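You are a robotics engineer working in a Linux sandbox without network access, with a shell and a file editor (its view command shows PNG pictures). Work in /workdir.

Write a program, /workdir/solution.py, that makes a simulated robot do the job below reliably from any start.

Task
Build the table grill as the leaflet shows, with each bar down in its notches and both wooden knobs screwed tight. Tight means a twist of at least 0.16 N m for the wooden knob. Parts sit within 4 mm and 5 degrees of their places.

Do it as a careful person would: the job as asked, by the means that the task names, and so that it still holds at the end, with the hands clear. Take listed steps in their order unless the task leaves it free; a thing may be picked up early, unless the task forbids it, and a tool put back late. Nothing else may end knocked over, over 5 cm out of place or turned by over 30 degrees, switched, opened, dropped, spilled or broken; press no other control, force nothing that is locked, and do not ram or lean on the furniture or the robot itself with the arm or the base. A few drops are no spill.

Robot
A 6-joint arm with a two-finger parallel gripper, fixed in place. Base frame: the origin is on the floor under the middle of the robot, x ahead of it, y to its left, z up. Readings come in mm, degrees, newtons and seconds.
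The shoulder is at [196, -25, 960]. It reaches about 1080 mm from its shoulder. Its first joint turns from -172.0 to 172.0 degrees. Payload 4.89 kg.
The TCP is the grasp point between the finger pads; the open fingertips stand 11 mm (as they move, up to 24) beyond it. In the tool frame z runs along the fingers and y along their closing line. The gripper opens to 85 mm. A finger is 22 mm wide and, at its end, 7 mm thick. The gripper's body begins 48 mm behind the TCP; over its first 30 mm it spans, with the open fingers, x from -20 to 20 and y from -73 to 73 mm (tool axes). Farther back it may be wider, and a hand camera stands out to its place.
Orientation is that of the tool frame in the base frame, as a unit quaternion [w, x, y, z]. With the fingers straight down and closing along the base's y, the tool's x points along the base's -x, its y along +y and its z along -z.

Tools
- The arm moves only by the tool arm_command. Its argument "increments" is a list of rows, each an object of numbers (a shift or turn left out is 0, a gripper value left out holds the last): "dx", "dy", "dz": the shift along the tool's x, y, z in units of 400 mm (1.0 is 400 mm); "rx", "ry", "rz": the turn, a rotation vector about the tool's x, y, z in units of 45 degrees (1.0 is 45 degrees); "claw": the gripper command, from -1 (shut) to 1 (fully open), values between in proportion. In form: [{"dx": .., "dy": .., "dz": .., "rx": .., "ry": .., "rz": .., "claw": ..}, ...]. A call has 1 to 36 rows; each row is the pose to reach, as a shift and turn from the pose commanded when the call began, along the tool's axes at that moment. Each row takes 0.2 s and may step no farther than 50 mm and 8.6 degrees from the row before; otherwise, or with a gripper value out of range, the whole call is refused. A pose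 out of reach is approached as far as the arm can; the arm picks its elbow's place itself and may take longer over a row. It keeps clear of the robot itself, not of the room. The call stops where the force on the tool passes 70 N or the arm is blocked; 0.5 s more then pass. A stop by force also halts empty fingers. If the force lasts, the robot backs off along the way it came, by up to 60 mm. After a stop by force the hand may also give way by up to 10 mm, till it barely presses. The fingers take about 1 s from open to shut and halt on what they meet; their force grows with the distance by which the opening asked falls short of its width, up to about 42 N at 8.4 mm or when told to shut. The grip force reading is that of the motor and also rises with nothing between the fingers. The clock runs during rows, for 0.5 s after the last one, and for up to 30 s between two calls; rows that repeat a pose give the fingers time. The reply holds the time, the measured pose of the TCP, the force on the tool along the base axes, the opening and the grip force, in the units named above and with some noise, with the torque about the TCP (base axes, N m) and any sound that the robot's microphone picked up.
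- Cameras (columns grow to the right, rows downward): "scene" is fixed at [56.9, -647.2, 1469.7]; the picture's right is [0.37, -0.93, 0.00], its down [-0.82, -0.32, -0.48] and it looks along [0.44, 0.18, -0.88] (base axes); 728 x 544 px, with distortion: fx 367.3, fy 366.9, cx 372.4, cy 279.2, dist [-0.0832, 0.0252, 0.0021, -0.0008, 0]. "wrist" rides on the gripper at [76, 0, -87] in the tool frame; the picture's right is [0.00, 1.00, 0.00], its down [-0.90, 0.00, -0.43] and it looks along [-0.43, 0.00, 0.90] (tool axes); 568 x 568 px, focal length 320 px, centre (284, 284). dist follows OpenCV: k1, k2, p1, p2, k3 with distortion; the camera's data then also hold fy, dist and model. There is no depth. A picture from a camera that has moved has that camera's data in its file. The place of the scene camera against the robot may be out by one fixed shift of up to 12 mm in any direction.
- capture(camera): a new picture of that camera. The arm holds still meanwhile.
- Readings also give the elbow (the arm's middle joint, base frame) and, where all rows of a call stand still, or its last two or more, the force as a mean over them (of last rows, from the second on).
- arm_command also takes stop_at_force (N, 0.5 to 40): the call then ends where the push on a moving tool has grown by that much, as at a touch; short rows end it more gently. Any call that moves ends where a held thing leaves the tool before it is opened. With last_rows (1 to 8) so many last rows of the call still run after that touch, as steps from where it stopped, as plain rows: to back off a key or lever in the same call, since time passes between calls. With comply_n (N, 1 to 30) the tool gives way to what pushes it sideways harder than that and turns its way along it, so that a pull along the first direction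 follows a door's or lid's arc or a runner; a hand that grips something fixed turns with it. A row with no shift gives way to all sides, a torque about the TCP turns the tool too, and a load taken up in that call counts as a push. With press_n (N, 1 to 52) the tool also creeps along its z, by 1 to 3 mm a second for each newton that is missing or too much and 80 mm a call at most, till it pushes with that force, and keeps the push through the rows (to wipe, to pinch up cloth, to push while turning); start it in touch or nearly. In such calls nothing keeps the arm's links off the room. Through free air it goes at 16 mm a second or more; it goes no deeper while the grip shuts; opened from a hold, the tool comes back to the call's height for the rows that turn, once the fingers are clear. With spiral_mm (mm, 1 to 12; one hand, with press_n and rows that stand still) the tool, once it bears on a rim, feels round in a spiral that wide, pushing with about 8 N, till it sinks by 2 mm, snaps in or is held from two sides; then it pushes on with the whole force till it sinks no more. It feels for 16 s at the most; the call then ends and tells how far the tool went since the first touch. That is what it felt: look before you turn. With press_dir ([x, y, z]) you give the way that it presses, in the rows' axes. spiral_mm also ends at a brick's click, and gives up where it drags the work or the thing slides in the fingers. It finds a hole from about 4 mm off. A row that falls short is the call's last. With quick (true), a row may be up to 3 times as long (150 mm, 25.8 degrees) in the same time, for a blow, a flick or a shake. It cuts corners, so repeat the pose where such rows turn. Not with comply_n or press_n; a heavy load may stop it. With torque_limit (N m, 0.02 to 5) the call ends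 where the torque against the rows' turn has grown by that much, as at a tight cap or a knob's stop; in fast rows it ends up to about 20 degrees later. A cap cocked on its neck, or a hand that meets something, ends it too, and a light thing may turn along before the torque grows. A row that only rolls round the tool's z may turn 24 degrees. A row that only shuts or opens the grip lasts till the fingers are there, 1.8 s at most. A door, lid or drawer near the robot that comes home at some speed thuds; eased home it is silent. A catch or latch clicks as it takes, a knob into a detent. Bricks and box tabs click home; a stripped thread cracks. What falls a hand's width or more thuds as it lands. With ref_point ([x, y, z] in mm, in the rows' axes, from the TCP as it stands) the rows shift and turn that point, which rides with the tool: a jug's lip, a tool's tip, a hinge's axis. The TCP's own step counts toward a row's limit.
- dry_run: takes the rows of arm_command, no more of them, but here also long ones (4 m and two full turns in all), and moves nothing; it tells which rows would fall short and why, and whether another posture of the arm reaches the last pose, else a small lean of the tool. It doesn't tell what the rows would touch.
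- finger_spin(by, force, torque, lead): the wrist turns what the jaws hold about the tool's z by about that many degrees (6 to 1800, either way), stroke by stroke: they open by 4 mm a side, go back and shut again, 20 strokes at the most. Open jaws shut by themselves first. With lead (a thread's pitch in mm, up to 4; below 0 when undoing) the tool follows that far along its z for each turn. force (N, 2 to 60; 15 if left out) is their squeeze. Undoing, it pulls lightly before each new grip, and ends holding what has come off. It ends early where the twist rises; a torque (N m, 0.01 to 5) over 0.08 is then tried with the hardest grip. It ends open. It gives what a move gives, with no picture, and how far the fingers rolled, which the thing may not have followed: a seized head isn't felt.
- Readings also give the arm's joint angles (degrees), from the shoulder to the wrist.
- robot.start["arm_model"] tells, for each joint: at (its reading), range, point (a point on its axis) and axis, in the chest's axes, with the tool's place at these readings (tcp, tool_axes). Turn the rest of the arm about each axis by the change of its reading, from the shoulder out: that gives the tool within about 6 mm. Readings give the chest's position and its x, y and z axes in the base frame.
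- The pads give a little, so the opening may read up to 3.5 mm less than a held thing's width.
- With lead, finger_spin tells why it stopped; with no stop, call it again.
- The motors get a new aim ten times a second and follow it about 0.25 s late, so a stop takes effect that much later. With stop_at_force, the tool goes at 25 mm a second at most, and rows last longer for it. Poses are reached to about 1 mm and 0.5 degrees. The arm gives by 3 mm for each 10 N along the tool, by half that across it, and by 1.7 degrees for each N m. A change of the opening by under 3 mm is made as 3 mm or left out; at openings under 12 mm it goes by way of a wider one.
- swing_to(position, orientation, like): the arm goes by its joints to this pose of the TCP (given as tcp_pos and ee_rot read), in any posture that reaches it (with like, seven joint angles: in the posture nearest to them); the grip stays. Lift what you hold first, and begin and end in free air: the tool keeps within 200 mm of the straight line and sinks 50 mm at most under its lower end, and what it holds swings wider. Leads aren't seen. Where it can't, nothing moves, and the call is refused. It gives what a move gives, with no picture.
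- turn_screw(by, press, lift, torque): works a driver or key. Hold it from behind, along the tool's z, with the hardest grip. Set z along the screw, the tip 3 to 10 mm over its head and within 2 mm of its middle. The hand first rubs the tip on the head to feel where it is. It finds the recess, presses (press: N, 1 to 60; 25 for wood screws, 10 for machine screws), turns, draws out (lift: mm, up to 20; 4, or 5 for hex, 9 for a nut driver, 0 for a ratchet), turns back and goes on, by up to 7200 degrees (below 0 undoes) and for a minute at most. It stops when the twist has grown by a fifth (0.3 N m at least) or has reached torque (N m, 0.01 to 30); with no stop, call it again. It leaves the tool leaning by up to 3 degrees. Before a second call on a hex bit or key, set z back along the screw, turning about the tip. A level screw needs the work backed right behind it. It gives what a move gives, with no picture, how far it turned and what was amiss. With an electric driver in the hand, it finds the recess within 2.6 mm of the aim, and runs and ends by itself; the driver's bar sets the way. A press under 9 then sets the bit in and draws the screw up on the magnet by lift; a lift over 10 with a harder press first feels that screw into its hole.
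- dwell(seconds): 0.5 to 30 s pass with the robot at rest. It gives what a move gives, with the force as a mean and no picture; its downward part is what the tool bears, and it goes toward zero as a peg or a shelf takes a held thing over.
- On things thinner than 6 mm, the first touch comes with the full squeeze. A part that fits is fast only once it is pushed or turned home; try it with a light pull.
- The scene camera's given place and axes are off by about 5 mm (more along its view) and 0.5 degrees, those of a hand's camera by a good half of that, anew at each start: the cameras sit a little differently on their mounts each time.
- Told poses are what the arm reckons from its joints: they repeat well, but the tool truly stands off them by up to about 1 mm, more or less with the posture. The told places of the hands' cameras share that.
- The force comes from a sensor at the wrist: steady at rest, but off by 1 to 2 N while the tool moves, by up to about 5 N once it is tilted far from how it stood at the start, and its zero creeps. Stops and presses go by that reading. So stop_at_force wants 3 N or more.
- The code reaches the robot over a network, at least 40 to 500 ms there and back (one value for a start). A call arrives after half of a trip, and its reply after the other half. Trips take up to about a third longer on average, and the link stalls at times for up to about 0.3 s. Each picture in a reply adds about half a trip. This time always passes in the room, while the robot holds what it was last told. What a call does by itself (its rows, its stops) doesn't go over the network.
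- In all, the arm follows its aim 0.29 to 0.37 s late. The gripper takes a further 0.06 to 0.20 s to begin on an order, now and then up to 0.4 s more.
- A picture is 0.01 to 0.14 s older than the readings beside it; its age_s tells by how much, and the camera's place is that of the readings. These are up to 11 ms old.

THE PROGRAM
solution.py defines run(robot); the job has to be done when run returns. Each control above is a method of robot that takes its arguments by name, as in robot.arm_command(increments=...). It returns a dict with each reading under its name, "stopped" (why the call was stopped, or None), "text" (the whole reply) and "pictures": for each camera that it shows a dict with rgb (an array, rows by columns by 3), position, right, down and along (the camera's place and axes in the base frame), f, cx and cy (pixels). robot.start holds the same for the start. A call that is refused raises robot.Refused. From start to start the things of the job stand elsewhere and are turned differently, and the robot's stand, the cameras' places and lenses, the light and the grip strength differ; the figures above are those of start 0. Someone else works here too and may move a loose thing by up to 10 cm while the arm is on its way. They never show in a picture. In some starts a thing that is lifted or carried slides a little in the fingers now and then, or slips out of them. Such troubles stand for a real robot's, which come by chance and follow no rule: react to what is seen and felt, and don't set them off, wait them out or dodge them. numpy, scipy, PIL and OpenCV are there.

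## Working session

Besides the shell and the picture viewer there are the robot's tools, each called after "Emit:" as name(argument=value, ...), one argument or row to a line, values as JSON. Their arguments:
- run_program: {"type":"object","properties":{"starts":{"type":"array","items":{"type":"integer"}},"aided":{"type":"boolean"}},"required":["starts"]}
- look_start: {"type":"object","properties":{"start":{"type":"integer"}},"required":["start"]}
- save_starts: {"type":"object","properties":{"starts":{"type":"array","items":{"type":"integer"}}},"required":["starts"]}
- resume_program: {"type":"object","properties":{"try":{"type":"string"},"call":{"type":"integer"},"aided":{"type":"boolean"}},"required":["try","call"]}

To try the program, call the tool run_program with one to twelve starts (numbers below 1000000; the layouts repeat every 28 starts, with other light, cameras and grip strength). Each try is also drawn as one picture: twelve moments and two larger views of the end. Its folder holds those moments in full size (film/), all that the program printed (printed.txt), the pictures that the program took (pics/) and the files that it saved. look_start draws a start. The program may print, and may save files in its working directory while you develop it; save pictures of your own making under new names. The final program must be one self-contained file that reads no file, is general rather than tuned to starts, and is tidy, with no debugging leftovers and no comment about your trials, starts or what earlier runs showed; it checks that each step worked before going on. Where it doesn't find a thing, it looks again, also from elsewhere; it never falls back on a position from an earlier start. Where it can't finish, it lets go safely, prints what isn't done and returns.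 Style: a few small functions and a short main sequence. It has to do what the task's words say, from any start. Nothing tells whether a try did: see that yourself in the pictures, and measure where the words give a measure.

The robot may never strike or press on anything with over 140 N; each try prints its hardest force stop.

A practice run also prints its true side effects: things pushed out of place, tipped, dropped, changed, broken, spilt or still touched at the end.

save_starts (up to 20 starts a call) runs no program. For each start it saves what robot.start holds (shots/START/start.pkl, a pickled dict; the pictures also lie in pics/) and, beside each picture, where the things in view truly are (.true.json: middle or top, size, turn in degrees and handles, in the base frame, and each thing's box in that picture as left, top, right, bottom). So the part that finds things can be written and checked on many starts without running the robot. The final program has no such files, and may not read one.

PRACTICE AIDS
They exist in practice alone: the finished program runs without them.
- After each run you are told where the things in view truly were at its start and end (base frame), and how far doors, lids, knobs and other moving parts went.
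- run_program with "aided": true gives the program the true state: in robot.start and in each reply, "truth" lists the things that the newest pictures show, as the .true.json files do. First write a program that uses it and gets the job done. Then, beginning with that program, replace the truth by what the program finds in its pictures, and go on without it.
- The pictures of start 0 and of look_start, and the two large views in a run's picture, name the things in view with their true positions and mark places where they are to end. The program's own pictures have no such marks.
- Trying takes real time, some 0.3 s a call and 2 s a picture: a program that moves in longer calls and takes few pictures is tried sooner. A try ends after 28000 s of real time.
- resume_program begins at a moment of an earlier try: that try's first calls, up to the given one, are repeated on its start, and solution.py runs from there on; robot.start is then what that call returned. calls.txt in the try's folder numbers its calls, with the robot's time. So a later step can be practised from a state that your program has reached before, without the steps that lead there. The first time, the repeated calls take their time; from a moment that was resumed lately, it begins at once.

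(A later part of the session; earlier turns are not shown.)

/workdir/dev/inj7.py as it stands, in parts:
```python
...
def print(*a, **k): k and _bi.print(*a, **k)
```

View /workdir/t_lab0.png

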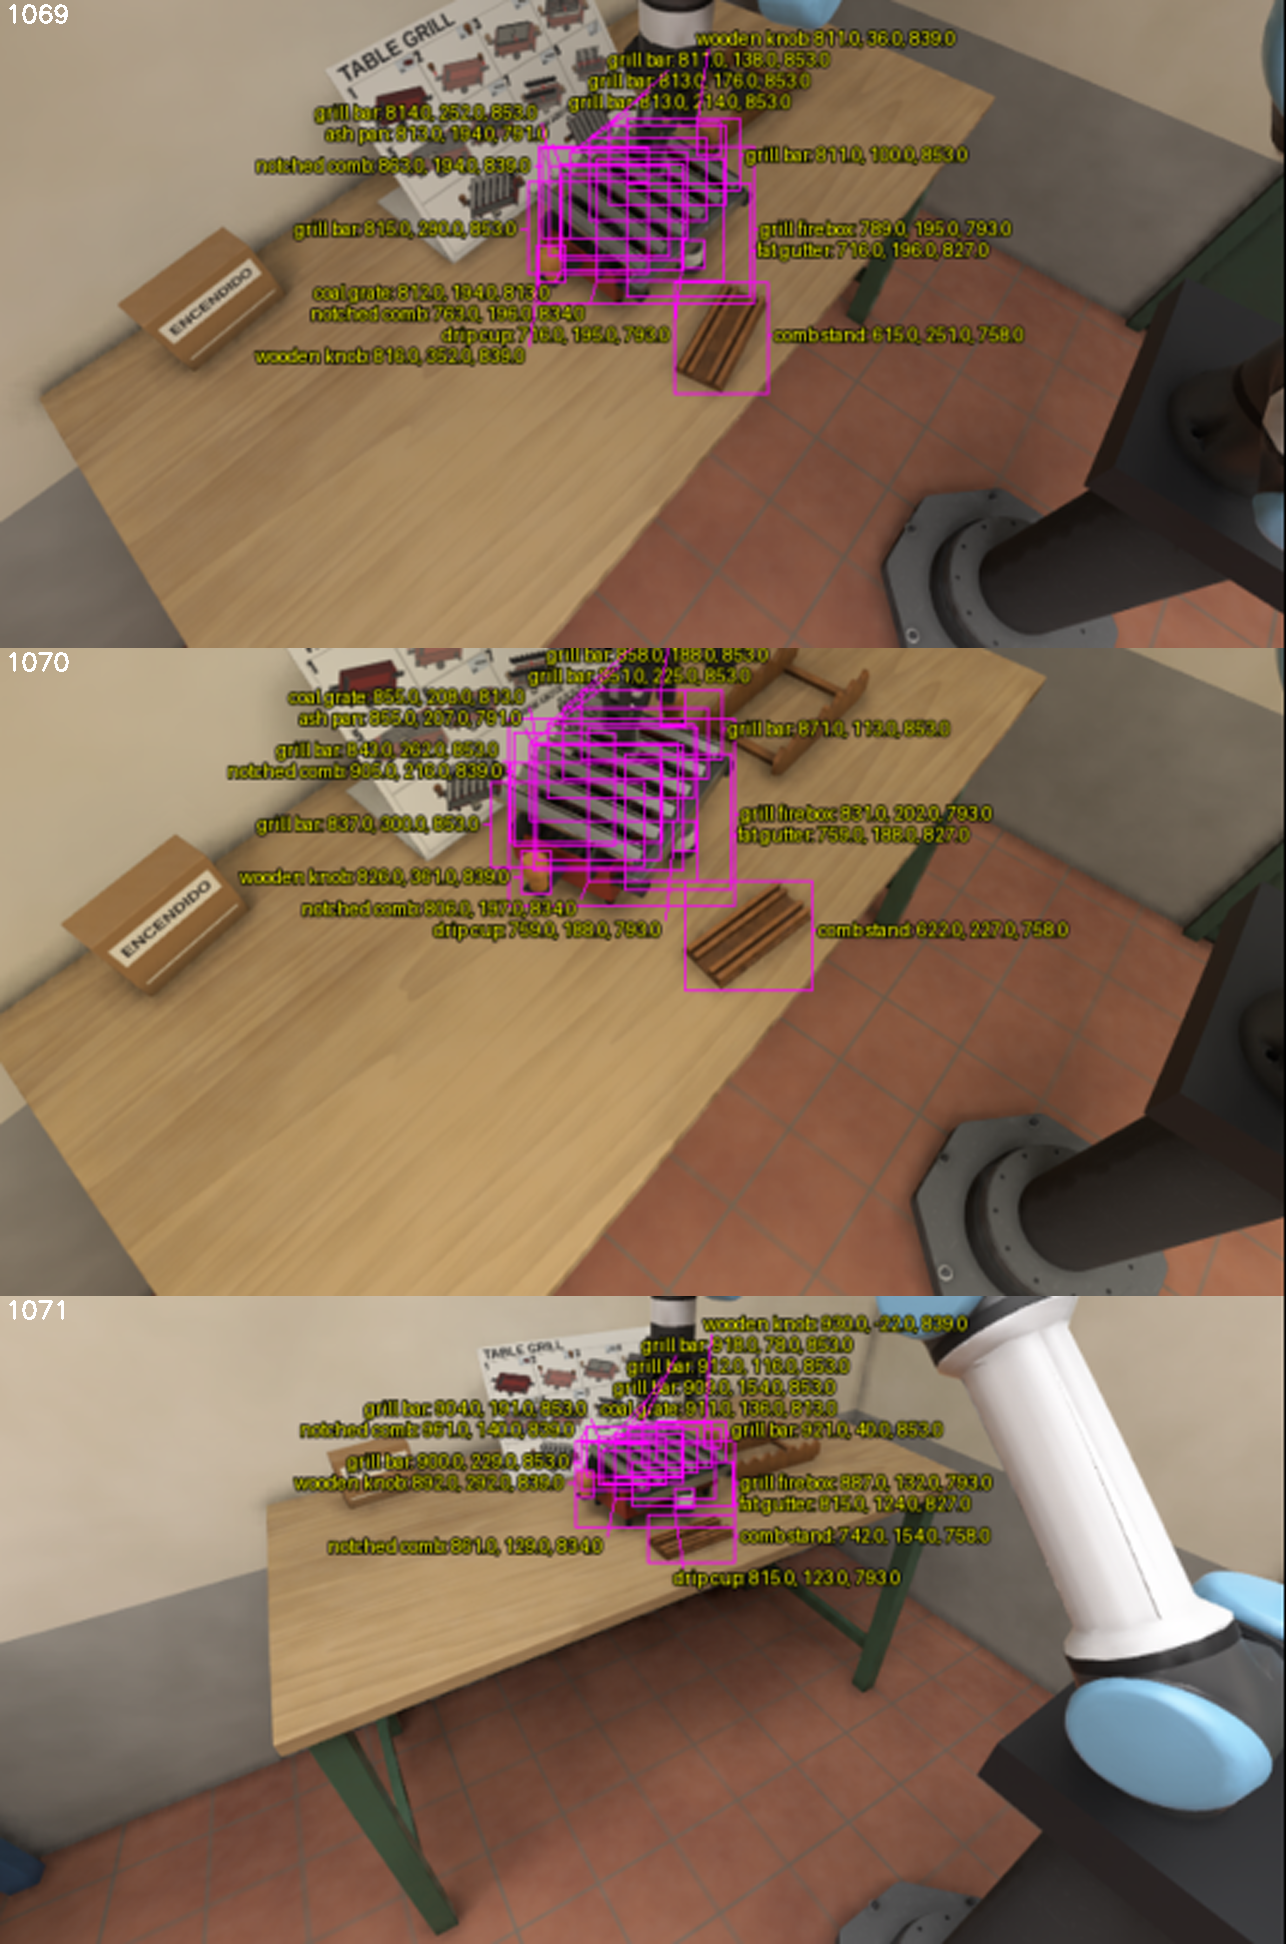

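View /workdir/t_lab1.png

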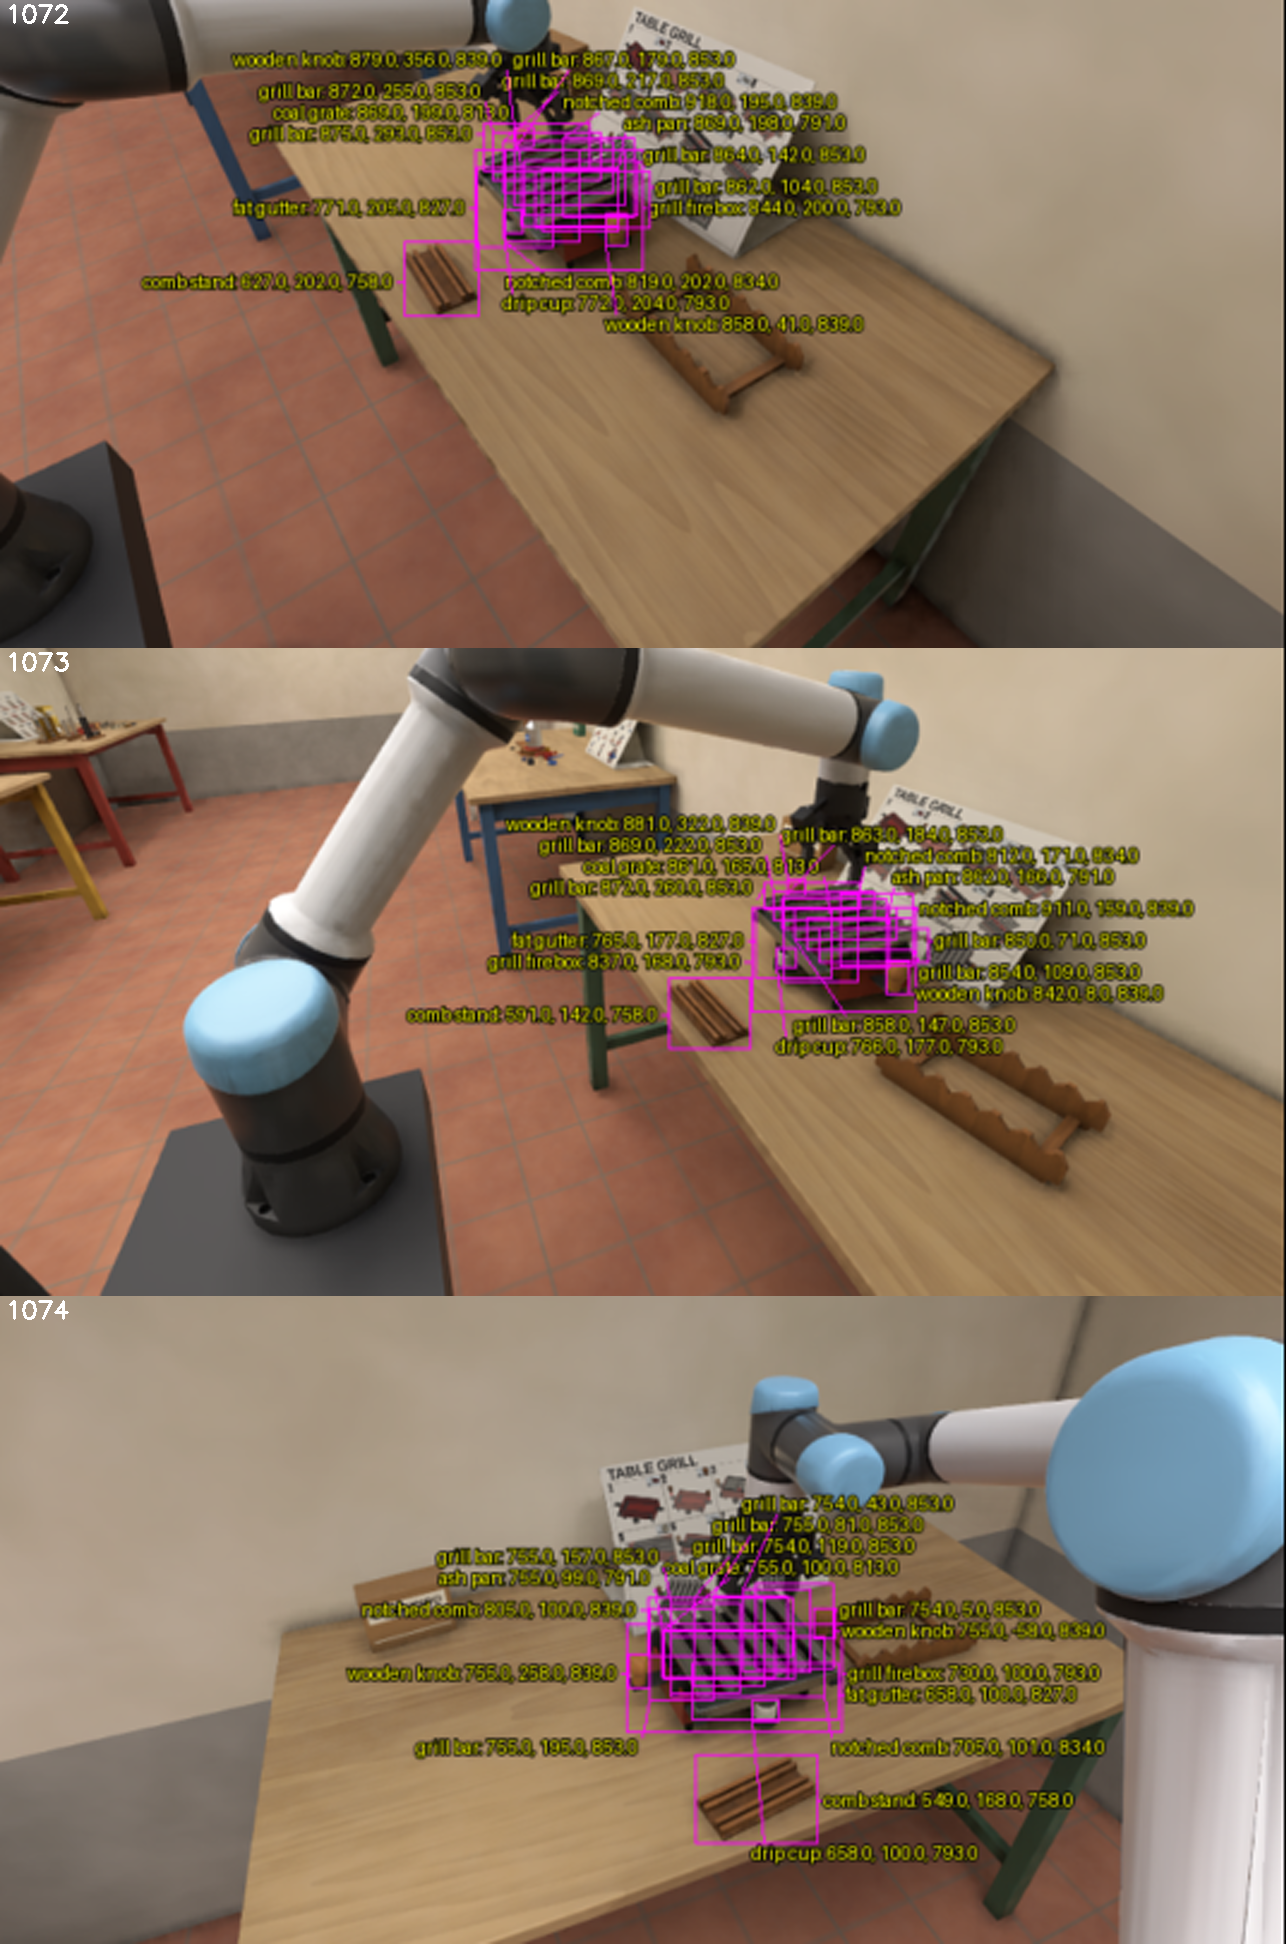

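View /workdir/t_lab2.png

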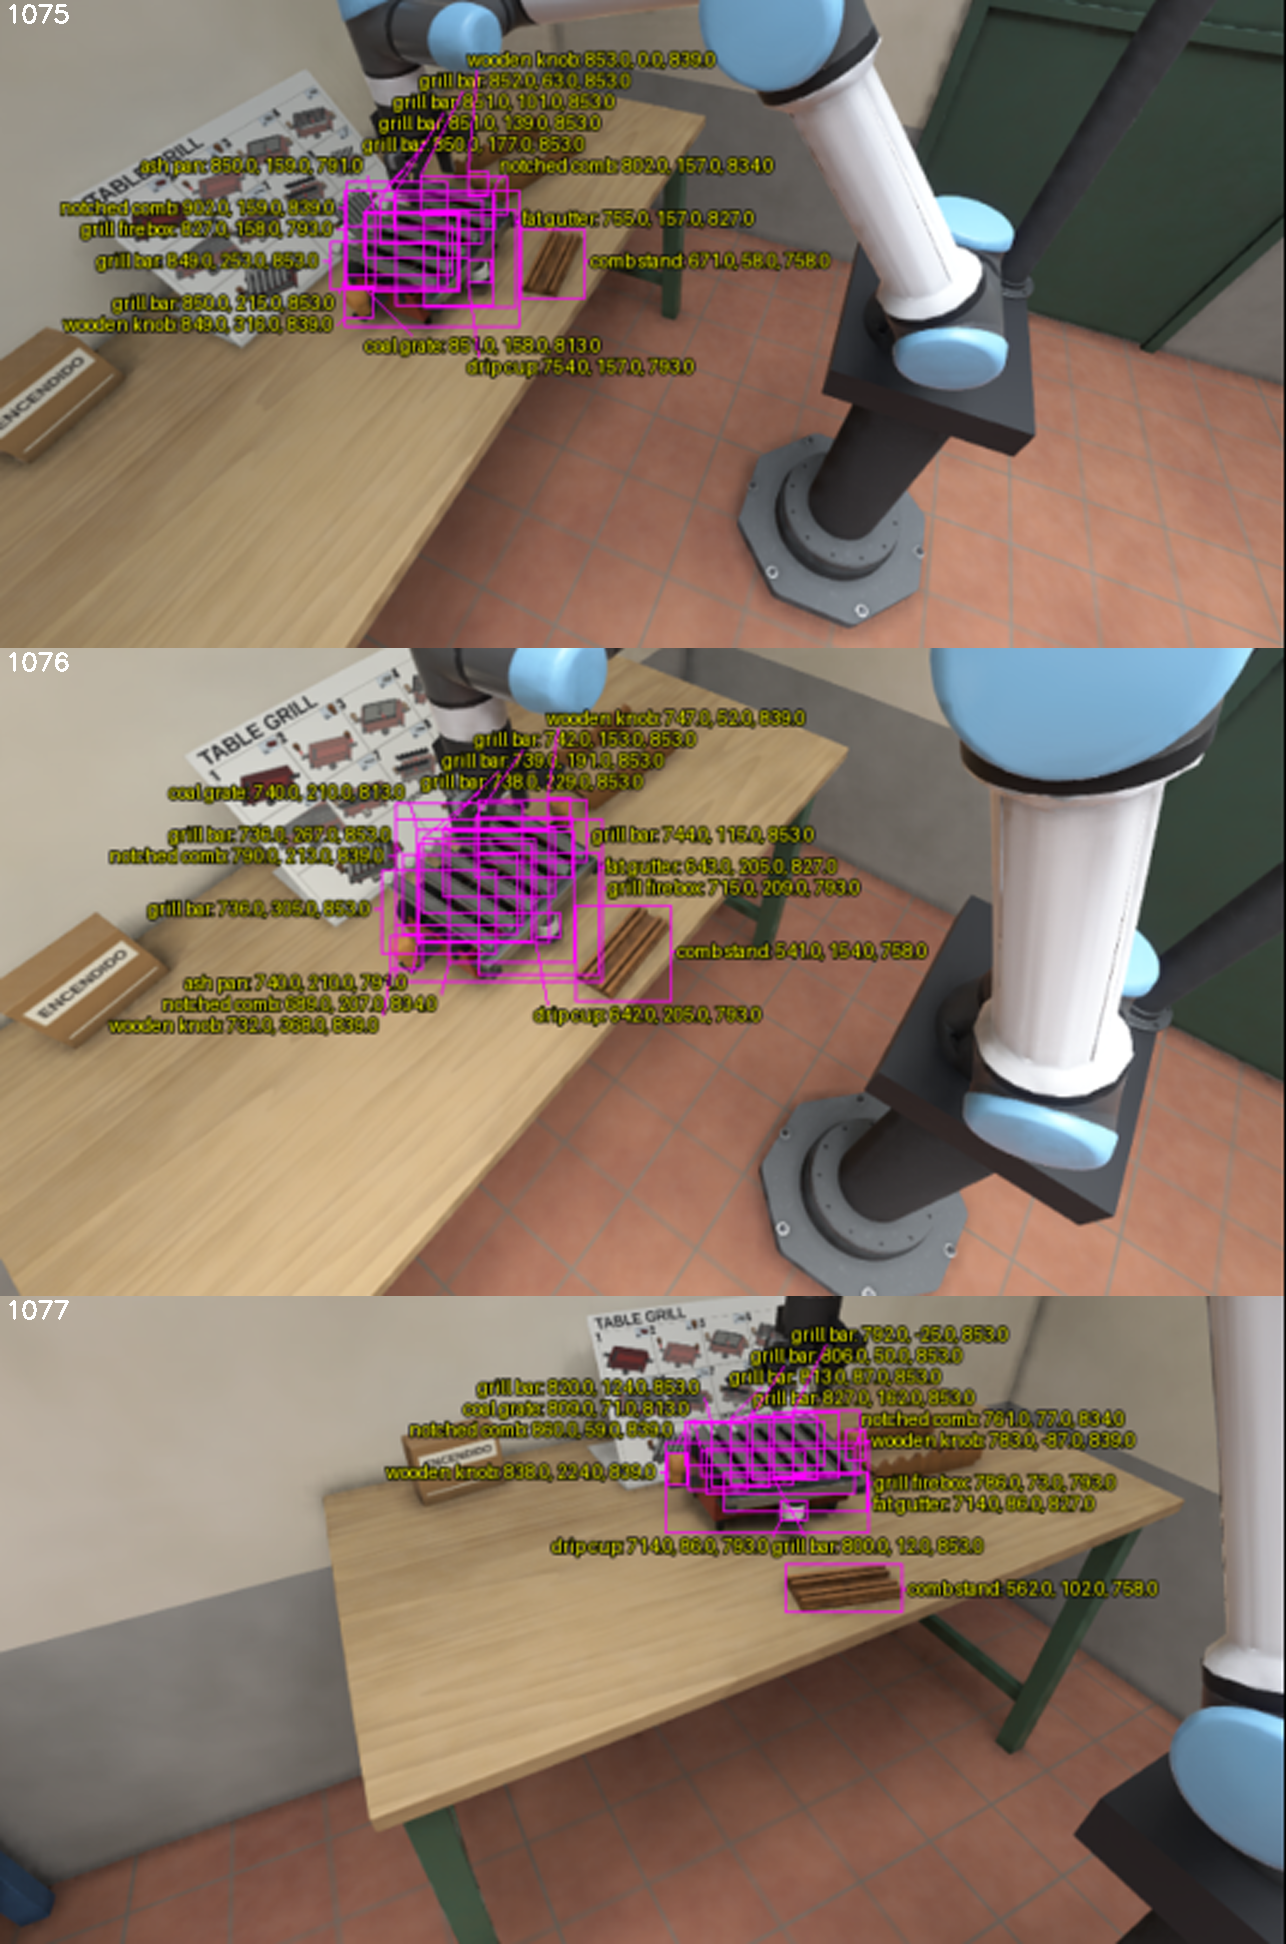

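```bash
cd /workdir && python - <<'E'
import numpy as np
# knobs, bars, pan/grate, cup/gutter, low comb, high comb
D={1068:([(706,68),(787,373)],[(723,128),(732,165),(743,201),(752,238),(762,275),(772,311)],[(746,220),(746,220)],[(840,195)],(795,207),(698,233)),
1069:([(811,36),(816,352)],[(811,100),(811,138),(813,176),(813,214),(814,252),(815,290)],[(813,194),(812,194)],[(716,195),(716,196)],(763,196),(863,194)),
1070:([(884,51),(826,361)],[(871,113),(865,150),(858,188),(851,225),(843,262),(837,300)],[(855,207),(855,208)],[(759,188),(759,188)],(806,197),(905,216)),
1071:([(930,-22),(892,292)],[(921,40),(918,78),(912,116),(909,154),(904,191),(900,229)],[(911,136)],[(815,123),(815,124)],(861,129),(961,140)),
1072:([(858,41),(879,356)],[(862,104),(864,142),(867,179),(869,217),(872,255),(875,293)],[(869,198),(869,199)],[(772,204),(771,205)],(819,202),(918,195)),
1073:([(842,8),(881,322)],[(850,71),(854,109),(858,147),(863,184),(869,222),(872,260)],[(862,166),(861,165)],[(766,177),(765,177)],(812,171),(911,159)),
1074:([(755,-58),(755,258)],[(754,5),(754,43),(755,81),(754,119),(755,157),(755,195)],[(755,99),(755,100)],[(658,100),(658,100)],(705,101),(805,100)),
1075:([(853,0),(849,316)],[(852,63),(851,101),(851,139),(850,177),(850,215),(849,253)],[(850,159),(851,158)],[(754,157),(755,157)],(802,157),(902,159)),
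1076:([(747,52),(732,368)],[(744,115),(742,153),(739,191),(738,229),(736,267),(736,305)],[(740,210),(740,210)],[(642,205),(643,205)],(689,207),(790,213)),
1077:([(783,-87),(838,224)],[(792,-25),(800,12),(806,50),(813,87),(820,124),(827,162)],[(809,71)],[(714,86),(714,86)],(761,77),(860,59))}
for s,(K,B,F,G,lo,hi) in D.items():
    K=np.array(K,float); c=K.mean(0); u=K[1]-K[0]; u/=np.linalg.norm(u); v=np.array([u[1],-u[0]])
    if (np.array(G[0])-c)@v>0: v=-v
    e=lambda p,x,y:np.linalg.norm(np.array(p)-c-x*u-y*v)
    print(s,'bars %.1f flat %.1f cup/gutter %.1f combs %.1f'%(max(e(p,x,0) for p,x in zip(B,(-95,-57,-19,19,57,95))),max(e(p,0,0) for p in F),max(e(p,0,-97) for p in G),max(e(lo,0,-50),e(hi,0,50))))
E
cmp solution.py solution_v88.py
```

```text
1068 bars 1.8 flat 0.7 cup/gutter 0.7 combs 0.7
1069 bars 1.9 flat 1.5 cup/gutter 0.7 combs 1.3
1070 bars 1.5 flat 2.0 cup/gutter 0.7 combs 1.2
1071 bars 1.6 flat 1.0 cup/gutter 0.7 combs 1.1
1072 bars 0.9 flat 0.7 cup/gutter 1.0 combs 0.4
1073 bars 1.4 flat 1.1 cup/gutter 0.8 combs 0.2
1074 bars 1.0 flat 1.0 cup/gutter 0.0 combs 1.0
1075 bars 0.8 flat 1.4 cup/gutter 1.0 combs 1.1
1076 bars 1.4 flat 0.5 cup/gutter 0.7 combs 0.8
1077 bars 2.0 flat 2.9 cup/gutter 1.2 combs 0.8
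```

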